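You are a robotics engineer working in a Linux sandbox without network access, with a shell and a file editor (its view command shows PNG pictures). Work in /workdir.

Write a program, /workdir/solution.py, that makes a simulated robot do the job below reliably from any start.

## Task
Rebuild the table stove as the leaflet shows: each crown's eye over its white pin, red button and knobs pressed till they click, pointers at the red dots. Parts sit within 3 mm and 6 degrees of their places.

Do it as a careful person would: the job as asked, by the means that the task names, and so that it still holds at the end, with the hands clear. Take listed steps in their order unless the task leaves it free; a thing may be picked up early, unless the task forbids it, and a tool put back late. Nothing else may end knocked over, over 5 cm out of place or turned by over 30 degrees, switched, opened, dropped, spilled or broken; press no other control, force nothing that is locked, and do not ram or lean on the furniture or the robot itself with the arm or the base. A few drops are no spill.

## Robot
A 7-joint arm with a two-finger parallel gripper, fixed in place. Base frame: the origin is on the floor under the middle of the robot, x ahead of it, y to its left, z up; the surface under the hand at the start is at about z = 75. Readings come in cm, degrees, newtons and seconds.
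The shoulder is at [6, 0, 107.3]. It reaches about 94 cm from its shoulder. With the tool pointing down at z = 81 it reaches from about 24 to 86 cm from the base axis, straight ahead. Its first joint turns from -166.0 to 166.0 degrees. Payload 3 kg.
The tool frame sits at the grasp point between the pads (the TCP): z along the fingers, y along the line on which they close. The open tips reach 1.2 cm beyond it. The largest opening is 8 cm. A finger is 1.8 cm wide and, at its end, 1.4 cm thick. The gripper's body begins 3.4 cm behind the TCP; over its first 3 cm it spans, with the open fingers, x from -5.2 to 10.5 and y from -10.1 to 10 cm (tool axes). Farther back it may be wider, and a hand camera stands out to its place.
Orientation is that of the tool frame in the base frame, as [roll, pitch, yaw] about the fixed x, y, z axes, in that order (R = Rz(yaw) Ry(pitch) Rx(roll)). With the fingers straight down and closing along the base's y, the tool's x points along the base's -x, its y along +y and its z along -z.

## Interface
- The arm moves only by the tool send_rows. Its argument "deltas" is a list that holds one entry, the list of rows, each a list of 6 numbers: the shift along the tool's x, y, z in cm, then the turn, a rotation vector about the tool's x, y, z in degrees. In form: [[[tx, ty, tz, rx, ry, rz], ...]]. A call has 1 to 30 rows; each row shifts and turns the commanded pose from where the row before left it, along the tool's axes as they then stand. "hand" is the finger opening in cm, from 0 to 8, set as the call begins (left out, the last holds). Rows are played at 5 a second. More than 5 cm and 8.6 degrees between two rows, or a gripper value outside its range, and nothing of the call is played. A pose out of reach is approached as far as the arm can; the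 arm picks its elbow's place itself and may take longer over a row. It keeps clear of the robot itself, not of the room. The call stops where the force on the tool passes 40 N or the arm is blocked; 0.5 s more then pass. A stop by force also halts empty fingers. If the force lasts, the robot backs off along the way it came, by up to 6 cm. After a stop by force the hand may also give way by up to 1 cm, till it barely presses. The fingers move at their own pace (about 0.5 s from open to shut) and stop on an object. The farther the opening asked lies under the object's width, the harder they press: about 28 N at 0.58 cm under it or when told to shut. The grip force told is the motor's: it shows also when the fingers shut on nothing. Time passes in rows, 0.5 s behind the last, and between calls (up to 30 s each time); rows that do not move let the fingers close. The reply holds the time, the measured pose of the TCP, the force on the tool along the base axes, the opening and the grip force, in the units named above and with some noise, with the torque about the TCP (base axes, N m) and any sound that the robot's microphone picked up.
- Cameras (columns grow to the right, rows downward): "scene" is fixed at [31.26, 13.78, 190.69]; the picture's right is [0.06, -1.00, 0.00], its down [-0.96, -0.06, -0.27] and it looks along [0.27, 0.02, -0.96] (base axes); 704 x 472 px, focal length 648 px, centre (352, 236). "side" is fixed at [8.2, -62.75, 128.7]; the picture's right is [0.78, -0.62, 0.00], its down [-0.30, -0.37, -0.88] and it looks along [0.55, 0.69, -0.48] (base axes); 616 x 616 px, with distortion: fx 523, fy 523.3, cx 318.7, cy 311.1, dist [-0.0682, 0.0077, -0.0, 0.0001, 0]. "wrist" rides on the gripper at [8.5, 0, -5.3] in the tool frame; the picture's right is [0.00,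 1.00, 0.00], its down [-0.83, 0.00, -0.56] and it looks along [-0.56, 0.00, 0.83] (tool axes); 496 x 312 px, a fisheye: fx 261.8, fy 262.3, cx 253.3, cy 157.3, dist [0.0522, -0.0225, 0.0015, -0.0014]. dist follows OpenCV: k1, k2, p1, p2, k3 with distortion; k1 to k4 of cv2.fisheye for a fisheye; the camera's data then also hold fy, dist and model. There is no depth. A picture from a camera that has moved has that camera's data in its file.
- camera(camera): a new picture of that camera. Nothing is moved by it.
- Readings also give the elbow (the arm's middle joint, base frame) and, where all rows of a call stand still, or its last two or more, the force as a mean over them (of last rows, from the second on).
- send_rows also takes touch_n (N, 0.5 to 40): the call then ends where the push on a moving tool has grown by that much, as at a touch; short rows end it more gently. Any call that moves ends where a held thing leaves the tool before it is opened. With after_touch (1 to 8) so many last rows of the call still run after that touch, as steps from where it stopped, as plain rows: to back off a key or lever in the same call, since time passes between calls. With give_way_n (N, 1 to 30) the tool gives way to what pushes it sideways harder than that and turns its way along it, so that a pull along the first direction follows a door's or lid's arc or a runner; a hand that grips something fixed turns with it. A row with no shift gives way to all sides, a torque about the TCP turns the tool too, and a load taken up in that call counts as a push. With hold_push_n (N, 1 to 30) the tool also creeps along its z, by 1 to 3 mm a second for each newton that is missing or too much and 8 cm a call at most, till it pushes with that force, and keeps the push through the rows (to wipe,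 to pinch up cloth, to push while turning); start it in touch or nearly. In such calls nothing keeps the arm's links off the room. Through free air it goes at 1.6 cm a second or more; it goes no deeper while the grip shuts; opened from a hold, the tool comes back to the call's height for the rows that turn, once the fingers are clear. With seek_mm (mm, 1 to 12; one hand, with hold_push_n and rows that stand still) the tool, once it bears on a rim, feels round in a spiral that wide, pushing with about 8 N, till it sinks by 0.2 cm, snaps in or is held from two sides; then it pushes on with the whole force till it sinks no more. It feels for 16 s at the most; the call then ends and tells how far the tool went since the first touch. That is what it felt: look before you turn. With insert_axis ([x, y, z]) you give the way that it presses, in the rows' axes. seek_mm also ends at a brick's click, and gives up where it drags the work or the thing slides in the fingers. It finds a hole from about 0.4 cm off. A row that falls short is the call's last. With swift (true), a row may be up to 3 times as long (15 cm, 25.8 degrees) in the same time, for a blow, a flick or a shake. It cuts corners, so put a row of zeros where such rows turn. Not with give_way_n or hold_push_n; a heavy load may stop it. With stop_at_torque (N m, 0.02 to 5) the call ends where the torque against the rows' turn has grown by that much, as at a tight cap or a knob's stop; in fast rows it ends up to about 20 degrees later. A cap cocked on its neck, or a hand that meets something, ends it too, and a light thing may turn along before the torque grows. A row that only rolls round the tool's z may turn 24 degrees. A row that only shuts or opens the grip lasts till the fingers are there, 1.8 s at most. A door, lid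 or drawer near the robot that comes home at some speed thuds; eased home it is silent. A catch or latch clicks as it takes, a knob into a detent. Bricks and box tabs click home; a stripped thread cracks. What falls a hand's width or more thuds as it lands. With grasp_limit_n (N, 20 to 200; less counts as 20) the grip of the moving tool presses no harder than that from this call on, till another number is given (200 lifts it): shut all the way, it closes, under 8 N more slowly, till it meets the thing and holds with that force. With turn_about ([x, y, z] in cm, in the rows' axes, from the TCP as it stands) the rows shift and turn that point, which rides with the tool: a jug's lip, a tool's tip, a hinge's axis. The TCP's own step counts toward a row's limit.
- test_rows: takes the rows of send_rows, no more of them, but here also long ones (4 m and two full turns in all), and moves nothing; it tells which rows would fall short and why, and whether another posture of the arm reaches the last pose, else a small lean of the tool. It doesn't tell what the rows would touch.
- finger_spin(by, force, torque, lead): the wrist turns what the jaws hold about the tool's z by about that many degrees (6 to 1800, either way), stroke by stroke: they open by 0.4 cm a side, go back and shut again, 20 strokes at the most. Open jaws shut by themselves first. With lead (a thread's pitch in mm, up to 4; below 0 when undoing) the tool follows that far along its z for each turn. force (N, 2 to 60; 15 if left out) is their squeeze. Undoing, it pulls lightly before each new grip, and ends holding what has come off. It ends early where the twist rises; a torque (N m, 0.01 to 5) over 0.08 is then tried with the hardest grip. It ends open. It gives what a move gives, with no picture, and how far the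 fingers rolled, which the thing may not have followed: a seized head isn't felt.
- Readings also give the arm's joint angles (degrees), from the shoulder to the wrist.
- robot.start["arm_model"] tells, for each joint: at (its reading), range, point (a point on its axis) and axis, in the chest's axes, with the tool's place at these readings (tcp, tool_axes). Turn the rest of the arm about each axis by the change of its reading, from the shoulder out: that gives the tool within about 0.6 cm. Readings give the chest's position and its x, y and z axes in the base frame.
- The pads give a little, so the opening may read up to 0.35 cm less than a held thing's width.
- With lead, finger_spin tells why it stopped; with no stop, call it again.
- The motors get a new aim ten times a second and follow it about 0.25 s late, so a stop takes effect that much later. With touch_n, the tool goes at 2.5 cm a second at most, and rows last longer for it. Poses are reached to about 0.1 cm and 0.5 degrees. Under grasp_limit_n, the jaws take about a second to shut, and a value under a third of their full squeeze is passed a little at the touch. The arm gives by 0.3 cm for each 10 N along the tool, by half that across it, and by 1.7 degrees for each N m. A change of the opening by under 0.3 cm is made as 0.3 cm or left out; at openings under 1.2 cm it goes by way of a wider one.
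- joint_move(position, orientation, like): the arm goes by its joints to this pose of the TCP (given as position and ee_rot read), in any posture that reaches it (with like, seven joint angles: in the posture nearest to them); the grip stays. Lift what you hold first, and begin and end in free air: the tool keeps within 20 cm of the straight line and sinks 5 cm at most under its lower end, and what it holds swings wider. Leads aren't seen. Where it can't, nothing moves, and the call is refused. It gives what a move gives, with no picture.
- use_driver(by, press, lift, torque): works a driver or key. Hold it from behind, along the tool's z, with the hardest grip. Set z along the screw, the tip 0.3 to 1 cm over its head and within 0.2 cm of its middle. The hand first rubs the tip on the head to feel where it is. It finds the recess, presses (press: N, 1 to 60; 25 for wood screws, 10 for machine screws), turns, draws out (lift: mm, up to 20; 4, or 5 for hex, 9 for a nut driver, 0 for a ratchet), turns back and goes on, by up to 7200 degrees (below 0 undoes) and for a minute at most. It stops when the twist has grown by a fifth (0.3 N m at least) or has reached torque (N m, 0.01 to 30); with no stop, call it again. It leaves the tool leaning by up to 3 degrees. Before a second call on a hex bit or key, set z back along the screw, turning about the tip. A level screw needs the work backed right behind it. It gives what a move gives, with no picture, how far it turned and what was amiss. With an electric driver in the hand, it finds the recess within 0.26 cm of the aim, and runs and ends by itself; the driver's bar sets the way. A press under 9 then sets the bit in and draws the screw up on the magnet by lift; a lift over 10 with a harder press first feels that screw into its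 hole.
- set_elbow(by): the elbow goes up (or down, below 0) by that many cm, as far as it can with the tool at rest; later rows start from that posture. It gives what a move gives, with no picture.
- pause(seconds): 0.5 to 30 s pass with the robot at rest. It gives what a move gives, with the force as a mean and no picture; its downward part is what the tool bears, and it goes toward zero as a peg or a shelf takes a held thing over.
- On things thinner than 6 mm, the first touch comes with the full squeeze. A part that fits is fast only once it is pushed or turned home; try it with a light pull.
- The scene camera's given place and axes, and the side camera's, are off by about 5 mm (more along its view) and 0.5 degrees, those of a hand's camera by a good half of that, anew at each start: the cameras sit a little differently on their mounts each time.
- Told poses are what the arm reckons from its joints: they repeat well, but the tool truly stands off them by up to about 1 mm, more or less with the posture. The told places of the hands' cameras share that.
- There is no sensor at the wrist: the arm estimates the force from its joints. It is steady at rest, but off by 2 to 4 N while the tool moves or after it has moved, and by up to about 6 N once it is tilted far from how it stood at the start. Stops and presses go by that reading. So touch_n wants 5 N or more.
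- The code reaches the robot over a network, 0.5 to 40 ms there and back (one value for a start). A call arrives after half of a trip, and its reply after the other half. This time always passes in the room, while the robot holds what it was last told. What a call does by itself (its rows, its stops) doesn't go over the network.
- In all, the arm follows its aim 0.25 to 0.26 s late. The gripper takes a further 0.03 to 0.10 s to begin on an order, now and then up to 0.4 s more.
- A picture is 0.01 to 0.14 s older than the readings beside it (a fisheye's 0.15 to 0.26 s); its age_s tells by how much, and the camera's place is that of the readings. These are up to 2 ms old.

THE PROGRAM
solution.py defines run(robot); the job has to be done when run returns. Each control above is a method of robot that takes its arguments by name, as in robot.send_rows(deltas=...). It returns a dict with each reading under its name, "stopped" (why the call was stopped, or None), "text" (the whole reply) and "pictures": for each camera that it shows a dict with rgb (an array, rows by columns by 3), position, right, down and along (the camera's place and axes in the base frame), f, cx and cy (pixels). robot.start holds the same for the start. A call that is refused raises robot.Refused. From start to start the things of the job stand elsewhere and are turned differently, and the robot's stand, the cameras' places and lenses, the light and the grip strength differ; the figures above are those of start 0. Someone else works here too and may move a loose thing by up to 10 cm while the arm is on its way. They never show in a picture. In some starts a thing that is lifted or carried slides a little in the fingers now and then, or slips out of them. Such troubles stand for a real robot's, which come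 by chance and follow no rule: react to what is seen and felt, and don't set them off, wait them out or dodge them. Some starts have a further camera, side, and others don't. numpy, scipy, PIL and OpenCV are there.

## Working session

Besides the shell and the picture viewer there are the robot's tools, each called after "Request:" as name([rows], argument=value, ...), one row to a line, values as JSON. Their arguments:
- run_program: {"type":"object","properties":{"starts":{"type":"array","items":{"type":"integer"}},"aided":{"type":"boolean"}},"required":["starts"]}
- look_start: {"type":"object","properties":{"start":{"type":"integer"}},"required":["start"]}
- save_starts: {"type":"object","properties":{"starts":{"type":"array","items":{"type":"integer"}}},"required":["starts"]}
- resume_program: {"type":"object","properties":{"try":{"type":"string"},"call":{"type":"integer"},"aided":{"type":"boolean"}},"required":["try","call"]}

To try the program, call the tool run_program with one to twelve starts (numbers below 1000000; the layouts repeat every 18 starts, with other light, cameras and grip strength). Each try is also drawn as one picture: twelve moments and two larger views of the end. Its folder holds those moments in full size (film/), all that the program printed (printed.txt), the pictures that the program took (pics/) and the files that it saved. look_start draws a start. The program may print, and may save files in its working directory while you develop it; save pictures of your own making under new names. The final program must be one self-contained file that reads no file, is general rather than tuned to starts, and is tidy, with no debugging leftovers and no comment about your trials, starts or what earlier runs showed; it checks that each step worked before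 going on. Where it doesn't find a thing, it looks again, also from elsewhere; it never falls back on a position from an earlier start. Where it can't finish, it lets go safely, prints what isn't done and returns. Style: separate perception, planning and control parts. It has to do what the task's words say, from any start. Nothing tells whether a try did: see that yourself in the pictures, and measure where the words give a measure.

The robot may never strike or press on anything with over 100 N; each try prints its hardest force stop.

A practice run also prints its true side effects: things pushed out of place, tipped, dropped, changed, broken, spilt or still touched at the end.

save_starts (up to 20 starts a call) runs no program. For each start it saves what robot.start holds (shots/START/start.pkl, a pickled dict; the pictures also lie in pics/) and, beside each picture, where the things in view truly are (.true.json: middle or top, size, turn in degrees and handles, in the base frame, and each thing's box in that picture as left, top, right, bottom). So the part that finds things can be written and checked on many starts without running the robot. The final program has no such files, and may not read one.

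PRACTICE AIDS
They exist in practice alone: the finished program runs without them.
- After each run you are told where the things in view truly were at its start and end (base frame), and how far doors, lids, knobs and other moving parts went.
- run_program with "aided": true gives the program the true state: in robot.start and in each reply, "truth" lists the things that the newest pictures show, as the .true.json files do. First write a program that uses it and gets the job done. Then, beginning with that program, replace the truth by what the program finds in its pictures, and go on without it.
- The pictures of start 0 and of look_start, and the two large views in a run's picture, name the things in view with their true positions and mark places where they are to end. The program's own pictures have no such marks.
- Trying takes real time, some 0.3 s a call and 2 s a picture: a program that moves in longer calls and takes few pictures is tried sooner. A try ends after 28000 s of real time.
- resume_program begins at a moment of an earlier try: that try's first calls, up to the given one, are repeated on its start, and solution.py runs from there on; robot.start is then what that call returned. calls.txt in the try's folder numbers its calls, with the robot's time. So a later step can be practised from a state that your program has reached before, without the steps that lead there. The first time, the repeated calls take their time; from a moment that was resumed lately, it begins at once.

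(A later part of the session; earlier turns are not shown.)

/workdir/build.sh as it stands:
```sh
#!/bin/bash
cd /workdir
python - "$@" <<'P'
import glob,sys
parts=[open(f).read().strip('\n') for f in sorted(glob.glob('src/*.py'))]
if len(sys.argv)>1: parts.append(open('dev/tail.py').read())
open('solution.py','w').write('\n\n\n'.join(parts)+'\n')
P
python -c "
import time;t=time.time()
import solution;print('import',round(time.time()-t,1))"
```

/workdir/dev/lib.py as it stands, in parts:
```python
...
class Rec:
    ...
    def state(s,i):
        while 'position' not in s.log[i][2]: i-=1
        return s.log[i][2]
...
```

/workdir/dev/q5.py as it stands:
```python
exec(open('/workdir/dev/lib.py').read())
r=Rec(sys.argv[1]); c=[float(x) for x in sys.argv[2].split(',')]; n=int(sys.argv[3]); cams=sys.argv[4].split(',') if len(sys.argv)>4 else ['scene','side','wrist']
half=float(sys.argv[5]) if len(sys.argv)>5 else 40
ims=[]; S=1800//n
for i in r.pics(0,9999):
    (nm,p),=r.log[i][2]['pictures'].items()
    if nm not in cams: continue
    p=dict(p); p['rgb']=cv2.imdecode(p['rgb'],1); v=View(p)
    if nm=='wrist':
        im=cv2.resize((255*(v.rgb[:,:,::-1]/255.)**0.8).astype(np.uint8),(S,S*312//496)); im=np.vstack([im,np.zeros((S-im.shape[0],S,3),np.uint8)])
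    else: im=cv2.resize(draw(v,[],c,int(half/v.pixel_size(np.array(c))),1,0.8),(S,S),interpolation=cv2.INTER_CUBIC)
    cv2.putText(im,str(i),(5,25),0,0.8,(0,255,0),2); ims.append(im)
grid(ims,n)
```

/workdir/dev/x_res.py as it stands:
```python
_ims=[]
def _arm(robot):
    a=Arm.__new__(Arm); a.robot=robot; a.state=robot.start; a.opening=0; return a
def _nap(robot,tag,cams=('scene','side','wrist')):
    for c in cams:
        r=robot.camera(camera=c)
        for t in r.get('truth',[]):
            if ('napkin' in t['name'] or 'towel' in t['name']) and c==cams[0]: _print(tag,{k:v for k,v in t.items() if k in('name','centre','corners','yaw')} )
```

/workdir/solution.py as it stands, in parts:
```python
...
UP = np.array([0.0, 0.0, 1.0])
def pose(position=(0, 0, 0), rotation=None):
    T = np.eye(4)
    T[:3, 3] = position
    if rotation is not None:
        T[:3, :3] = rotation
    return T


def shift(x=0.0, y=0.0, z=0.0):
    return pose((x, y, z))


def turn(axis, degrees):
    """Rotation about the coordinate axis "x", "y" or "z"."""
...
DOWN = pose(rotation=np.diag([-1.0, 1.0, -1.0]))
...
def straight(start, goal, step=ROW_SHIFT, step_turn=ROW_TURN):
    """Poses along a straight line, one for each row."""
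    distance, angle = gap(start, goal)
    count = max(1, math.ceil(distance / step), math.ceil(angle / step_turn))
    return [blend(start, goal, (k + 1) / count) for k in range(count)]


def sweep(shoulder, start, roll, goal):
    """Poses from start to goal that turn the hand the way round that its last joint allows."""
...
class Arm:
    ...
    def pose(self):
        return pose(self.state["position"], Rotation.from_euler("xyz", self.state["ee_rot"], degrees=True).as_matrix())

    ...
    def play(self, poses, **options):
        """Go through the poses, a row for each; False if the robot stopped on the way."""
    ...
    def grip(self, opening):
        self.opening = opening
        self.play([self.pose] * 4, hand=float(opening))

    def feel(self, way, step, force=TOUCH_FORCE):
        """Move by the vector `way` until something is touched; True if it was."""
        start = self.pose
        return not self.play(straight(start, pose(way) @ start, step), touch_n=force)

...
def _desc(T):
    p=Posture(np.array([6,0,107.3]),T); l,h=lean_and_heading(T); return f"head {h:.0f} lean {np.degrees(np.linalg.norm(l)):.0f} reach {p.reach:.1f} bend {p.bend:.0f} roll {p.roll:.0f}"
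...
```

View /workdir/v/a.png

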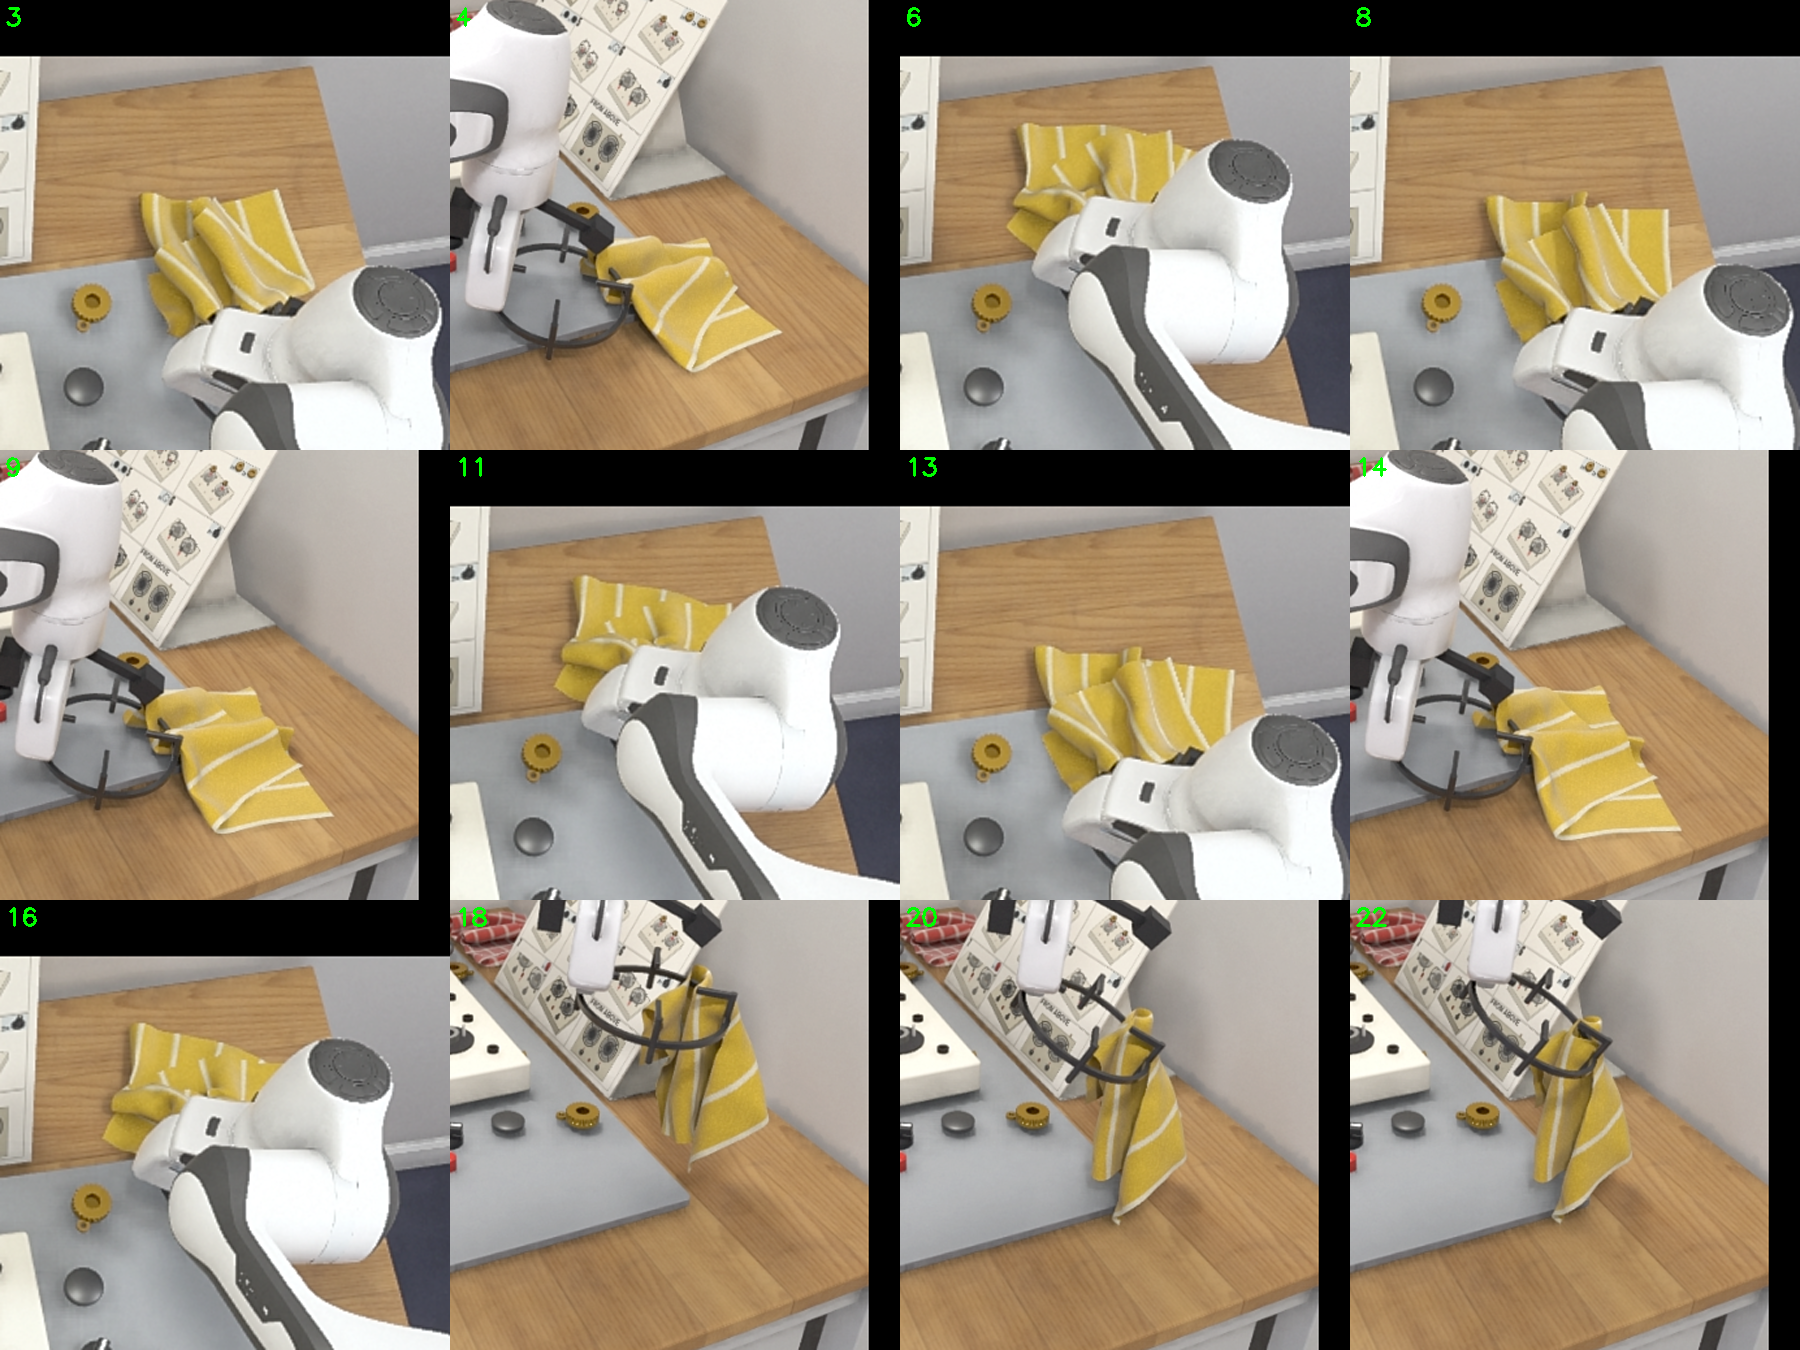

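```bash
cd /workdir && cat > dev/x_e.py <<'E'
def _run(robot):
    a=_arm(robot); T0=a.pose
    _nap(robot,'0',('scene','side'))
    for k in (2,5,9):
        a.play(straight(a.pose,shift(-k,0,0.6)@T0,0.5)); _nap(robot,f'{k} {a.state["force"]}',('scene','side'))
    for k in (6,14):
        a.play(straight(a.pose,shift(-9,0,k)@T0,1)); _nap(robot,f'up {k} {a.state["force"]}',('scene','side'))
E
./build.sh dev && cat dev/x_res.py dev/x_e.py >> solution.py
```

```text
import 0.5
```

Request:
resume_program(try="011_start1", call=38, aided=true)

```text
start 1: the program ran to its end; ended at 79 s after 17 calls; force stops 0; side effects: linen napkin was pushed out of place; stove support small is still touched; picture: runs/014_start1/film.png
truly, at the start (base frame, cm): cream table stove middle [62.7, 21.0, 80.0], turned -90.0 degrees; steel drip ring middle [56.5, 56.0, 76.9], turned -90.0 degrees; large brass crown middle [77.4, 44.4, 77.2], turned -115.0 degrees; large black burner lid middle [68.2, 44.6, 76.9], turned -90.0 degrees; round pan support middle [73.5, 56.2, 78.5], turned -100.0 degrees; steel drip ring middle [54.5, -20.1, 76.9], turned 172.0 degrees; small brass crown middle [77.4, -2.4, 77.2], turned -65.0 degrees; small black burner lid middle [68.2, -2.6, 76.9], turned -90.0 degrees; round pan support middle [78.3, -17.0, 78.0], turned 7.0 degrees; black stove knob middle [60.5, 44.6, 77.4], turned -60.0 degrees; black stove knob middle [58.4, -10.0, 77.4], turned 100.0 degrees; red spark button middle [55.4, -5.6, 77.1], turned -168.0 degrees; grey stove board middle [65.7, 21.0, 75.6], turned -90.0 degrees
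truly, at the end (base frame, cm): cream table stove middle [62.3, 21.0, 80.0], turned -90.0 degrees; steel drip ring middle [56.4, 56.1, 76.9], turned -91.0 degrees; large brass crown middle [77.2, 44.3, 77.2], turned -116.0 degrees; large black burner lid middle [68.0, 44.6, 76.9], turned -91.0 degrees; round pan support middle [73.4, 56.1, 78.5], turned -101.0 degrees; steel drip ring middle [53.9, -20.0, 76.9], turned 171.0 degrees; small brass crown middle [76.9, -2.4, 77.2], turned -65.0 degrees; small black burner lid middle [67.7, -2.6, 76.9], turned -90.0 degrees; round pan support middle [69.7, -16.7, 92.2], turned 11.0 degrees; black stove knob middle [60.3, 44.7, 77.4], turned -61.0 degrees; black stove knob middle [57.8, -9.9, 77.4], turned 100.0 degrees; red spark button middle [54.9, -5.5, 77.1], turned -168.0 degrees; yellow napkin middle [77.9, -17.9, 84.5], its own corners [[76.1, -25.0, 75.1], [82.4, -11.9, 75.1], [74.6, -10.3, 83.3], [82.0, -24.4, 77.4]], 16% lying open; grey stove board middle [65.3, 21.0, 75.6], turned -90.0 degrees
0 {'name': 'yellow napkin', 'centre': [90.8, -20.0, 76.5], 'corners': [[84.0, -26.1, 75.1], [95.8, -30.0, 75.1], [101.3, -13.3, 75.3], [83.0, -13.5, 75.1]]}
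2 [3.4, -1.0, -2.4] {'name': 'yellow napkin', 'centre': [89.3, -19.8, 76.6], 'corners': [[83.1, -27.1, 75.1], [95.4, -29.5, 75.1], [99.7, -13.4, 75.3], [82.1, -13.0, 75.1]]}
5 [1.4, -0.2, 0.4] {'name': 'yellow napkin', 'centre': [87.0, -18.8, 76.8], 'corners': [[82.6, -27.7, 75.4], [94.9, -28.9, 75.1], [96.3, -11.2, 76.5], [81.6, -11.2, 75.9]]}
9 [1.0, 1.2, 1.4] {'name': 'yellow napkin', 'centre': [83.2, -18.5, 76.9], 'corners': [[79.4, -9.3, 76.3], [79.7, -28.5, 75.4], [92.3, -27.3, 75.1], [92.2, -10.7, 76.4]]}
up 6 [2.0, 0.6, -2.3] {'name': 'yellow napkin', 'centre': [81.0, -18.4, 78.6], 'corners': [[76.2, -26.8, 76.6], [88.6, -28.0, 75.1], [89.3, -10.4, 75.3], [75.2, -9.7, 78.9]]}
up 14 [0.6, 1.1, -1.8] {'name': 'yellow napkin', 'centre': [77.9, -17.9, 84.5], 'corners': [[70.4, -23.0, 84.0], [82.0, -24.4, 77.4], [84.5, -12.6, 76.7], [73.9, -10.0, 87.3]]}
```

Request:
resume_program(try="011_start15", call=38, aided=true)

```text
start 15: the program ran to its end; ended at 82 s after 17 calls; force stops 0; side effects: linen napkin was pushed out of place; stove support small is still touched; picture: runs/015_start15/film.png
truly, at the start (base frame, cm): cream table stove middle [62.7, 21.0, 80.0], turned -90.0 degrees; steel drip ring middle [56.5, 56.0, 76.9], turned -90.0 degrees; large brass crown middle [77.4, 44.4, 77.2], turned -115.0 degrees; large black burner lid middle [68.2, 44.6, 76.9], turned -90.0 degrees; round pan support middle [73.5, 56.2, 78.5], turned -100.0 degrees; steel drip ring middle [48.5, -18.9, 76.6], turned -17.0 degrees; small brass crown middle [77.4, -2.4, 77.2], turned -65.0 degrees; small black burner lid middle [68.2, -2.6, 76.9], turned -90.0 degrees; round pan support middle [77.8, -22.6, 78.0], turned -68.0 degrees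; black stove knob middle [60.5, 44.6, 77.4], turned -60.0 degrees; black stove knob middle [61.5, -9.2, 77.4], turned 6.0 degrees; red spark button middle [53.5, -4.9, 77.1], turned -132.0 degrees; grey stove board middle [65.7, 21.0, 75.6], turned -90.0 degrees
truly, at the end (base frame, cm): cream table stove middle [62.7, 21.0, 80.0], turned -90.0 degrees; steel drip ring middle [56.5, 56.0, 76.9], turned -90.0 degrees; large brass crown middle [77.4, 44.4, 77.2], turned -115.0 degrees; large black burner lid middle [68.2, 44.6, 76.9], turned -90.0 degrees; round pan support middle [73.5, 56.2, 78.5], turned -100.0 degrees; steel drip ring middle [48.5, -18.9, 76.6], turned -17.0 degrees; small brass crown middle [77.4, -2.4, 77.2], turned -65.0 degrees; small black burner lid middle [68.2, -2.6, 76.9], turned -90.0 degrees; round pan support middle [68.9, -22.6, 91.9], turned -68.0 degrees; black stove knob middle [60.5, 44.6, 77.4], turned -60.0 degrees; black stove knob middle [61.5, -9.2, 77.4], turned 6.0 degrees; red spark button middle [53.5, -4.9, 77.1], turned -132.0 degrees; yellow napkin middle [77.7, -21.9, 82.3], its own corners [[72.9, -24.0, 76.6], [85.3, -25.3, 75.1], [81.6, -12.3, 76.4], [81.7, -28.5, 78.4]], 19% lying open
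0 {'name': 'yellow napkin', 'centre': [91.1, -19.9, 76.5], 'corners': [[83.7, -26.0, 75.1], [95.7, -30.0, 75.1], [102.1, -13.2, 75.9], [83.8, -13.0, 75.1]]}
2 [0.5, -0.1, -3.2] {'name': 'yellow napkin', 'centre': [89.9, -20.2, 76.5], 'corners': [[81.8, -26.6, 75.1], [94.0, -30.0, 75.1], [102.1, -14.3, 75.3], [83.8, -12.9, 75.1]]}
5 [1.1, 0.4, -3.0] {'name': 'yellow napkin', 'centre': [87.5, -20.7, 76.5], 'corners': [[78.7, -26.7, 75.1], [90.6, -30.8, 75.1], [100.1, -14.6, 75.1], [83.4, -12.6, 75.1]]}
9 [-0.7, -0.3, -1.9] {'name': 'yellow napkin', 'centre': [84.2, -21.6, 76.7], 'corners': [[74.2, -26.6, 75.1], [85.6, -32.0, 75.1], [97.7, -17.7, 75.1], [82.7, -12.4, 75.1]]}
up 6 [0.3, -0.1, -3.3] {'name': 'yellow napkin', 'centre': [82.7, -21.9, 78.2], 'corners': [[72.8, -25.6, 79.2], [79.9, -31.4, 75.1], [95.7, -19.7, 75.1], [82.7, -12.4, 75.1]]}
up 14 [-2.0, 1.3, -2.2] {'name': 'yellow napkin', 'centre': [77.7, -21.9, 82.3], 'corners': [[71.0, -25.2, 88.6], [81.6, -28.4, 78.4], [81.6, -12.3, 76.4], [73.4, -13.1, 76.3]]}
```

```bash
cd /workdir && export OMP_NUM_THREADS=1 && python dev/q5.py 014 82,-20,80 6 side 36; cp v/a.png v/b.png; python dev/q5.py 015 82,-20,80 6 side 36; python -c "
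import cv2,numpy as np
cv2.imwrite('v/a.png',np.vstack([cv2.imread('v/b.png'),cv2.imread('v/a.png')]))"
```

```text
(no output)
```

View /workdir/v/a.png

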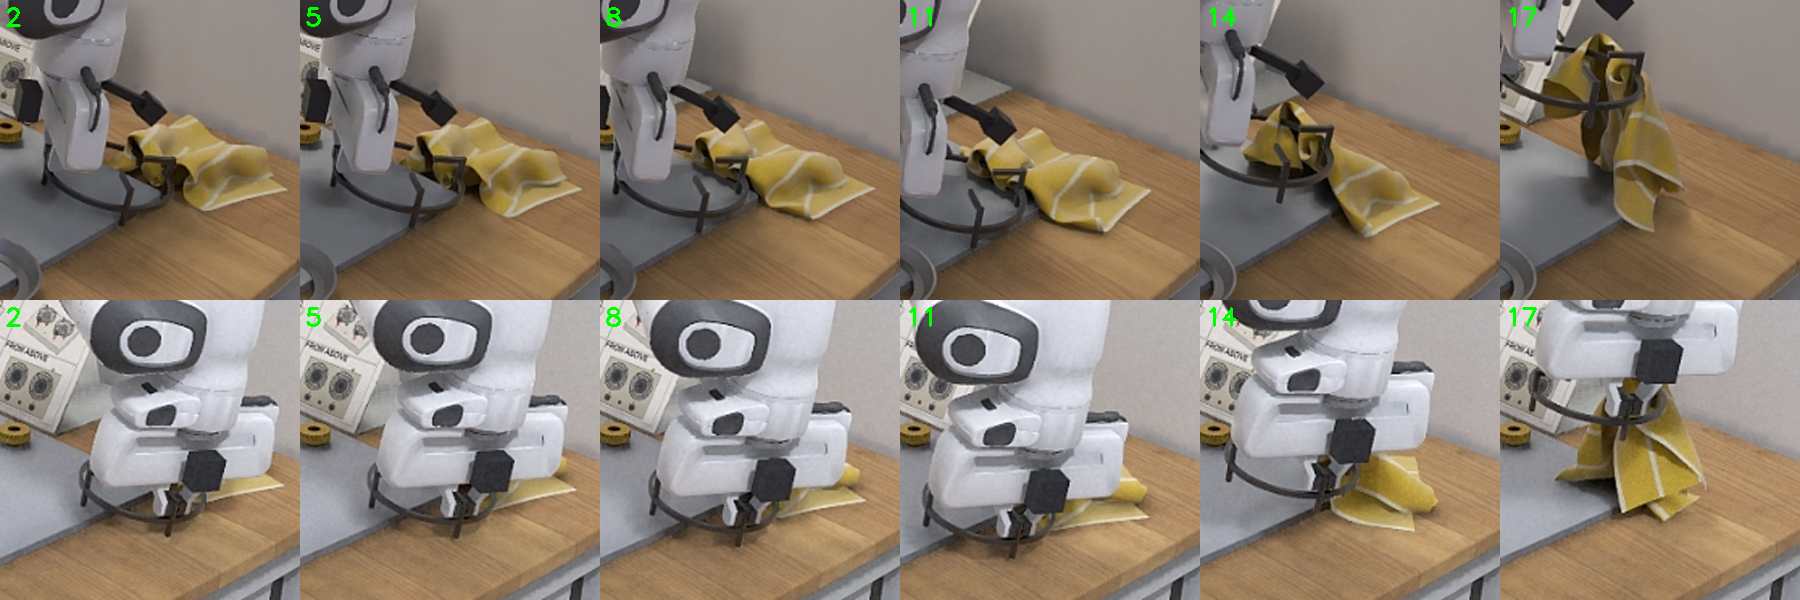

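```bash
cd /workdir && cat > dev/x_e.py <<'E'
def _run(robot):
    a=_arm(robot); T0=a.pose
    a.play(straight(a.pose,shift(0,0,1.6)@T0,0.5))
    a.play(straight(a.pose,shift(-11,0,1.6)@T0,0.8))
    a.feel(-UP*2.2,0.2); a.grip(2.5)
    a.play(straight(a.pose,shift(0,0,9)@a.pose,2)); a.grip(8.0)
    sh=np.array([6,0,107.3])
    a.play(sweep(sh,a.pose,a.roll,shift(76,-19,94)@turn('z',160)@DOWN))
    _nap(robot,'0',('scene','side','wrist'))
    _print(a.roll)
E
./build.sh dev && cat dev/x_res.py dev/x_e.py >> solution.py
```

```text
import 0.5
```

Request:
resume_program(try="011_start1", call=38, aided=true)

```text
start 1: the program ran to its end; ended at 82 s after 10 calls; force stops 0; side effects: linen napkin was pushed out of place; picture: runs/016_start1/film.png
truly, at the start (base frame, cm): cream table stove middle [62.7, 21.0, 80.0], turned -90.0 degrees; steel drip ring middle [56.5, 56.0, 76.9], turned -90.0 degrees; large brass crown middle [77.4, 44.4, 77.2], turned -115.0 degrees; large black burner lid middle [68.2, 44.6, 76.9], turned -90.0 degrees; round pan support middle [73.5, 56.2, 78.5], turned -100.0 degrees; steel drip ring middle [54.5, -20.1, 76.9], turned 172.0 degrees; small brass crown middle [77.4, -2.4, 77.2], turned -65.0 degrees; small black burner lid middle [68.2, -2.6, 76.9], turned -90.0 degrees; round pan support middle [78.3, -17.0, 78.0], turned 7.0 degrees; black stove knob middle [60.5, 44.6, 77.4], turned -60.0 degrees; black stove knob middle [58.4, -10.0, 77.4], turned 100.0 degrees; red spark button middle [55.4, -5.6, 77.1], turned -168.0 degrees; grey stove board middle [65.7, 21.0, 75.6], turned -90.0 degrees
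truly, at the end (base frame, cm): cream table stove middle [62.6, 21.0, 80.0], turned -90.0 degrees; steel drip ring middle [56.5, 56.0, 76.9], turned -90.0 degrees; large brass crown middle [77.4, 44.4, 77.2], turned -115.0 degrees; large black burner lid middle [68.2, 44.6, 76.9], turned -90.0 degrees; round pan support middle [73.5, 56.2, 78.5], turned -100.0 degrees; steel drip ring middle [54.4, -20.1, 76.9], turned 172.0 degrees; small brass crown middle [77.3, -2.4, 77.2], turned -65.0 degrees; small black burner lid middle [68.1, -2.6, 76.9], turned -90.0 degrees; round pan support middle [67.9, -17.0, 78.5], turned 9.0 degrees; black stove knob middle [60.5, 44.6, 77.4], turned -60.0 degrees; black stove knob middle [58.3, -10.0, 77.4], turned 100.0 degrees; red spark button middle [55.3, -5.6, 77.1], turned -168.0 degrees; yellow napkin middle [81.3, -19.0, 77.0], its own corners [[89.9, -28.1, 75.1], [91.1, -12.7, 75.1], [81.5, -9.3, 76.4], [88.5, -25.6, 75.2]], 33% lying open; table stove leaflet middle [93.5, 21.0, 88.3], turned -90.0 degrees
0 {'name': 'yellow napkin', 'centre': [81.3, -19.0, 77.0], 'corners': [[77.4, -28.9, 75.5], [89.9, -28.1, 75.1], [90.8, -11.3, 75.2], [76.3, -10.2, 76.3]]}
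-168.8
```

```bash
cd /workdir && export OMP_NUM_THREADS=1 && python dev/q5.py 016 76,-20,78 2 side,wrist 36; tail -3 runs/016*/calls.txt
```

```text
46 81.7 s camera
47 81.8 s camera
48 81.8 s camera
```

View /workdir/v/a.png

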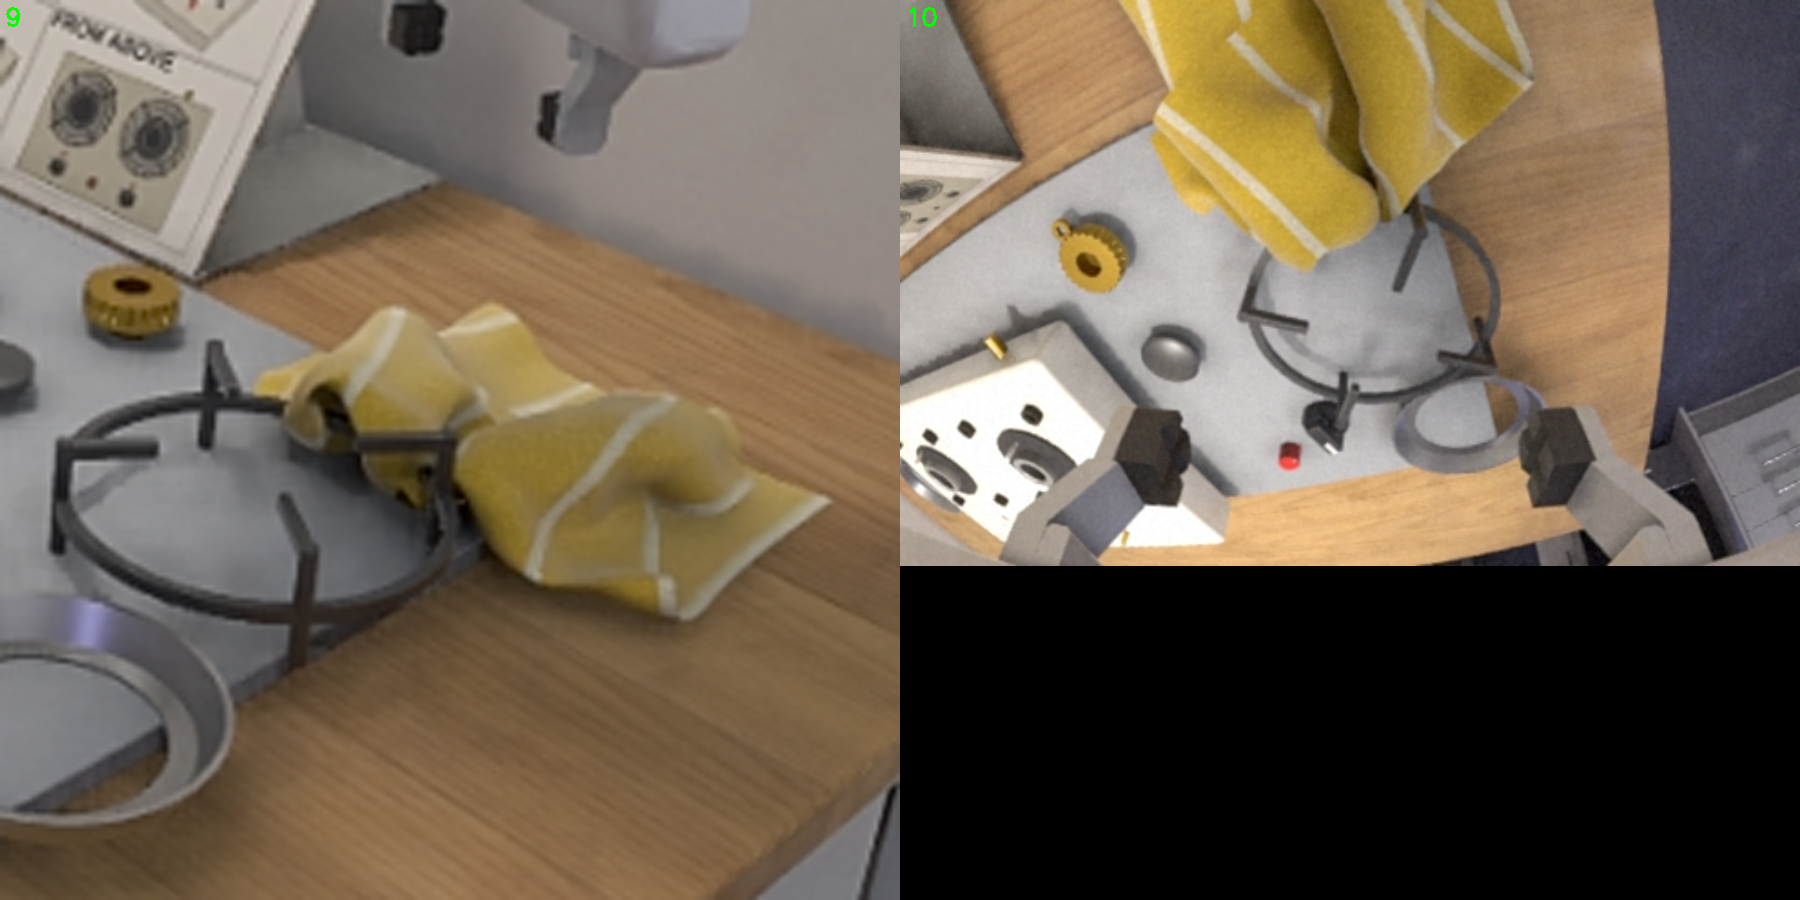

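```bash
cd /workdir && cat > dev/x_e.py <<'E'
def _sup(robot,tag):
    r=robot.camera(camera='side')
    _print(tag,[(t['name'][:6],t['centre'],t.get('tilt')) for t in r['truth'] if ('napkin' in t['name'] or ('support' in t['name'] and t['centre'][1]<0))])
def _run(robot):
    a=_arm(robot); sh=np.array([6,0,107.3])
    G=shift(78.0,-17,77.8)@turn('z',0)@turn('y',15)@DOWN
    _print(_desc(G), G[:3,2])
    G=shift(78.0,-17,77.8)@turn('y',-15)@DOWN
    _print(_desc(G), G[:3,2])
    a.play(sweep(sh,a.pose,a.roll,shift(z=12)@G))
    a.play(straight(a.pose,shift(z=5)@G,2))
    _print(a.feel(-UP*5,0.3,7),a.pose[:3,3]); _sup(robot,'down')
    a.grip(0.0); _print(a.width); _sup(robot,'shut'); T=a.pose
    for k in (2,4,6,8):
        a.play(straight(a.pose,shift(k,0,1)@T,0.3)); _sup(robot,f'{k} {a.width} {a.state["force"]} {a.pose[:3,3]}')
    for k in (5,10,15,22):
        a.play(straight(a.pose,shift(4,0,k)@T,0.6)); _sup(robot,f'up {k} {a.width} {a.state["force"]}')
E
./build.sh dev && cat dev/x_res.py dev/x_e.py >> solution.py
```

```text
import 0.4
```

Request:
resume_program(try="016_start1", call=45, aided=true)

```text
start 1: the program ran to its end; ended at 108 s after 22 calls; force stops 0; side effects: none; picture: runs/017_start1/film.png
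truly, at the start (base frame, cm): cream table stove middle [62.7, 21.0, 80.0], turned -90.0 degrees; steel drip ring middle [56.5, 56.0, 76.9], turned -90.0 degrees; large brass crown middle [77.4, 44.4, 77.2], turned -115.0 degrees; large black burner lid middle [68.2, 44.6, 76.9], turned -90.0 degrees; round pan support middle [73.5, 56.2, 78.5], turned -100.0 degrees; steel drip ring middle [54.5, -20.1, 76.9], turned 172.0 degrees; small brass crown middle [77.4, -2.4, 77.2], turned -65.0 degrees; small black burner lid middle [68.2, -2.6, 76.9], turned -90.0 degrees; round pan support middle [78.3, -17.0, 78.0], turned 7.0 degrees; black stove knob middle [60.5, 44.6, 77.4], turned -60.0 degrees; black stove knob middle [58.4, -10.0, 77.4], turned 100.0 degrees; red spark button middle [55.4, -5.6, 77.1], turned -168.0 degrees; grey stove board middle [65.7, 21.0, 75.6], turned -90.0 degrees
truly, at the end (base frame, cm): cream table stove middle [62.7, 21.0, 80.0], turned -90.0 degrees; steel drip ring middle [56.5, 56.0, 76.9], turned -90.0 degrees; large brass crown middle [77.4, 44.4, 77.2], turned -115.0 degrees; large black burner lid middle [68.2, 44.6, 76.9], turned -90.0 degrees; round pan support middle [73.5, 56.2, 78.5], turned -100.0 degrees; steel drip ring middle [54.5, -20.1, 76.9], turned 172.0 degrees; small brass crown middle [77.4, -2.4, 77.2], turned -65.0 degrees; small black burner lid middle [68.2, -2.6, 76.9], turned -90.0 degrees; round pan support middle [73.7, -17.5, 78.5], turned 11.0 degrees; black stove knob middle [60.5, 44.6, 77.4], turned -60.0 degrees; black stove knob middle [58.4, -10.0, 77.4], turned 100.0 degrees; red spark button middle [55.4, -5.6, 77.1], turned -168.0 degrees; yellow napkin middle [86.0, -19.2, 76.5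], its own corners [[94.2, -28.7, 75.1], [95.0, -14.1, 75.1], [84.5, -11.1, 75.1], [94.0, -26.1, 75.2]], 32% lying open; table stove leaflet middle [93.5, 21.0, 88.3], turned -90.0 degrees
head 0 lean 15 reach 71.1 bend 79 roll -11 [-0.25881905  0.         -0.96592583]
head 0 lean 15 reach 61.4 bend 24 roll -21 [ 0.25881905  0.         -0.96592583]
True [ 77.91 -17.02  82.31]
down [('round ', [73.9, -17.1, 78.5], 0), ('yellow', [86.0, -19.1, 76.5], None)]
0.0
shut [('round ', [73.7, -17.5, 78.5], 0), ('yellow', [86.0, -19.2, 76.5], None)]
2 0.0 [0.3, 0.7, -0.1] [ 79.88 -16.95  83.27] [('round ', [73.7, -17.5, 78.5], 0), ('yellow', [86.0, -19.2, 76.5], None)]
4 0.0 [0.8, 0.5, -0.2] [ 81.84 -17.    83.28] [('round ', [73.7, -17.5, 78.5], 0), ('yellow', [86.0, -19.2, 76.5], None)]
6 0.0 [0.7, -0.5, -0.6] [ 83.98 -17.02  83.39] [('round ', [73.7, -17.5, 78.5], 0), ('yellow', [86.0, -19.2, 76.5], None)]
8 0.0 [2.1, 1.2, -0.2] [ 85.9  -17.03  83.25] [('round ', [73.7, -17.5, 78.5], 0), ('yellow', [86.0, -19.2, 76.5], None)]
up 5 0.0 [0.7, -0.1, -2.3] [('round ', [73.7, -17.5, 78.5], 0), ('yellow', [86.0, -19.2, 76.5], None)]
up 10 0.0 [1.9, 0.6, -1.0] [('round ', [73.7, -17.5, 78.5], 0), ('yellow', [86.0, -19.2, 76.5], None)]
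up 15 0.0 [1.9, -0.2, -1.2] [('round ', [73.7, -17.5, 78.5], 0), ('yellow', [86.0, -19.2, 76.5], None)]
up 22 0.0 [1.9, 1.5, -1.2] [('round ', [73.7, -17.5, 78.5], 0), ('yellow', [86.0, -19.2, 76.5], None)]
```

```bash
cd /workdir && export OMP_NUM_THREADS=1 && python dev/q5.py 017 77,-19,82 4 side,wrist 36
```

```text
(no output)
```

View /workdir/v/a.png

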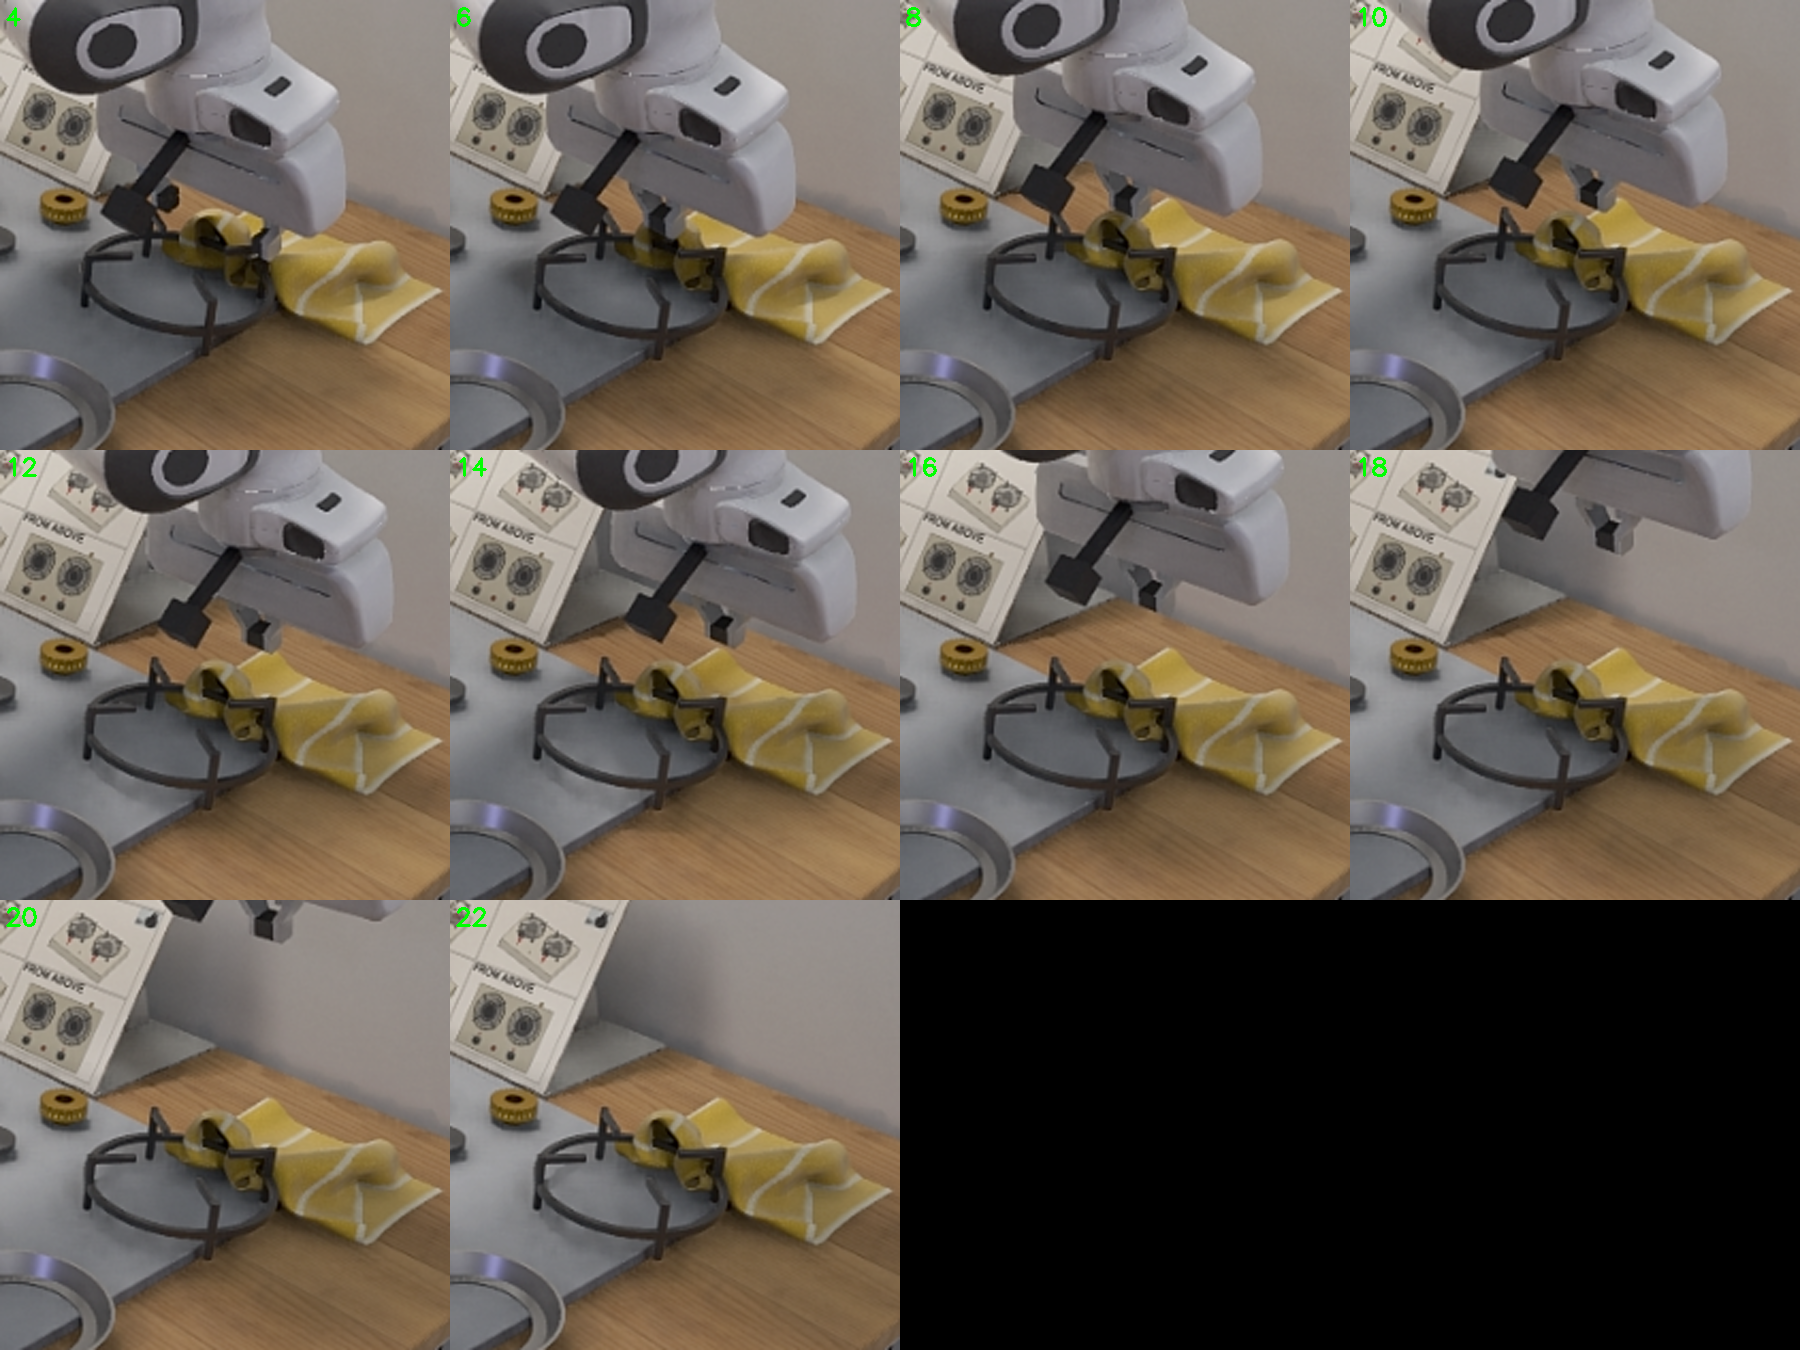

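```bash
cd /workdir && tail -2 runs/017*/calls.txt; cat > dev/x_e.py <<'E'
def _sup(robot,tag):
    r=robot.camera(camera='side')
    _print(tag,[(t['name'][:6],t['centre'],t.get('tilt')) for t in r['truth'] if ('napkin' in t['name'] or ('support' in t['name'] and t['centre'][1]<0))])
def _run(robot):
    a=_arm(robot); sh=np.array([6,0,107.3])
    G=shift(83.5,-18.5,76.4)@turn('z',170)@turn('y',20)@DOWN
    _print(_desc(G), G[:3,2])
    a.grip(8.0)
    a.play(straight(a.pose,shift(-10,0,0)@a.pose))
    a.play(sweep(sh,a.pose,a.roll,shift(-4,0,14)@G))
    a.play(straight(a.pose,shift(z=6)@G,2)); _sup(robot,'above')
    _print(a.feel(-UP*6,0.3,7),a.pose[:3,3]); _sup(robot,'down')
    a.grip(0.0); _print(a.width); _sup(robot,'shut'); T=a.pose
    for k in (2,4):
        a.play(straight(a.pose,shift(k,0,1)@T,0.3)); _sup(robot,f'{k} {a.width} {a.state["force"]} {a.pose[:3,3]}')
    for k in (5,10,15,22):
        a.play(straight(a.pose,shift(1,0,k)@T,0.6)); _sup(robot,f'up {k} {a.width} {a.state["force"]}')
E
./build.sh dev && cat dev/x_res.py dev/x_e.py >> solution.py
```

```text
66 107.7 s send_rows
67 107.7 s camera
import 0.5
```

Request:
resume_program(try="017_start1", call=66, aided=true)

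```text
start 1: the program ran to its end; ended at 140 s after 21 calls; force stops 0; side effects: linen napkin was pushed out of place; linen napkin is still touched; picture: runs/018_start1/film.png
truly, at the start (base frame, cm): cream table stove middle [62.7, 21.0, 80.0], turned -90.0 degrees; steel drip ring middle [56.5, 56.0, 76.9], turned -90.0 degrees; large brass crown middle [77.4, 44.4, 77.2], turned -115.0 degrees; large black burner lid middle [68.2, 44.6, 76.9], turned -90.0 degrees; round pan support middle [73.5, 56.2, 78.5], turned -100.0 degrees; steel drip ring middle [54.5, -20.1, 76.9], turned 172.0 degrees; small brass crown middle [77.4, -2.4, 77.2], turned -65.0 degrees; small black burner lid middle [68.2, -2.6, 76.9], turned -90.0 degrees; round pan support middle [78.3, -17.0, 78.0], turned 7.0 degrees; black stove knob middle [60.5, 44.6, 77.4], turned -60.0 degrees; black stove knob middle [58.4, -10.0, 77.4], turned 100.0 degrees; red spark button middle [55.4, -5.6, 77.1], turned -168.0 degrees; grey stove board middle [65.7, 21.0, 75.6], turned -90.0 degrees
truly, at the end (base frame, cm): cream table stove middle [62.7, 21.0, 80.0], turned -90.0 degrees; steel drip ring middle [56.5, 56.0, 76.9], turned -90.0 degrees; large brass crown middle [77.4, 44.4, 77.2], turned -115.0 degrees; large black burner lid middle [68.2, 44.6, 76.9], turned -90.0 degrees; round pan support middle [73.5, 56.2, 78.5], turned -100.0 degrees; steel drip ring middle [54.5, -20.1, 76.9], turned 172.0 degrees; small brass crown middle [77.4, -2.4, 77.2], turned -65.0 degrees; small black burner lid middle [68.2, -2.6, 76.9], turned -90.0 degrees; round pan support middle [81.3, -18.1, 92.8], turned 113.0 degrees; black stove knob middle [60.5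, 44.6, 77.4], turned -60.0 degrees; black stove knob middle [58.4, -10.0, 77.4], turned 100.0 degrees; red spark button middle [55.4, -5.6, 77.1], turned -168.0 degrees; yellow napkin middle [84.9, -18.5, 95.2], its own corners [[86.6, -19.3, 82.3], [86.4, -18.9, 84.9], [81.0, -13.5, 90.1], [88.1, -23.7, 91.6]], 13% lying open; table stove leaflet middle [93.5, 21.0, 88.3], turned -90.0 degrees
head 170 lean 20 reach 65.9 bend 24 roll -186 [ 0.33682409 -0.05939117 -0.93969262]
above [('round ', [73.7, -17.5, 78.5], 0), ('yellow', [86.0, -19.2, 76.5], None)]
True [ 83.56 -18.6   76.99]
down [('round ', [73.5, -17.4, 78.5], 0), ('yellow', [85.7, -19.2, 76.1], None)]
0.3
shut [('round ', [73.6, -17.4, 78.5], 0), ('yellow', [85.4, -18.8, 76.5], None)]
2 0.3 [0.8, 0.1, -0.8] [ 85.42 -18.55  77.87] [('round ', [75.4, -17.9, 78.6], 10), ('yellow', [86.7, -18.8, 76.7], None)]
4 0.3 [0.7, -0.4, -1.1] [ 87.51 -18.6   78.15] [('round ', [77.4, -18.0, 78.7], 11), ('yellow', [88.6, -18.9, 76.8], None)]
up 5 0.3 [1.7, 0.3, -1.6] [('round ', [75.2, -18.0, 80.4], 31), ('yellow', [85.7, -18.8, 79.5], None)]
up 10 0.3 [0.7, 0.3, -2.1] [('round ', [77.3, -18.0, 82.5], 57), ('yellow', [85.1, -18.6, 83.5], None)]
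up 15 0.3 [1.1, -0.4, -2.9] [('round ', [81.2, -18.2, 85.9], 92), ('yellow', [84.9, -18.6, 88.3], None)]
up 22 0.3 [1.2, 0.4, -3.1] [('round ', [81.3, -18.1, 92.8], 93), ('yellow', [84.9, -18.5, 95.2], None)]
```

```bash
cd /workdir && export OMP_NUM_THREADS=1 && python dev/q5.py 018 80,-19,84 4 side,wrist 36
```

```text
(no output)
```

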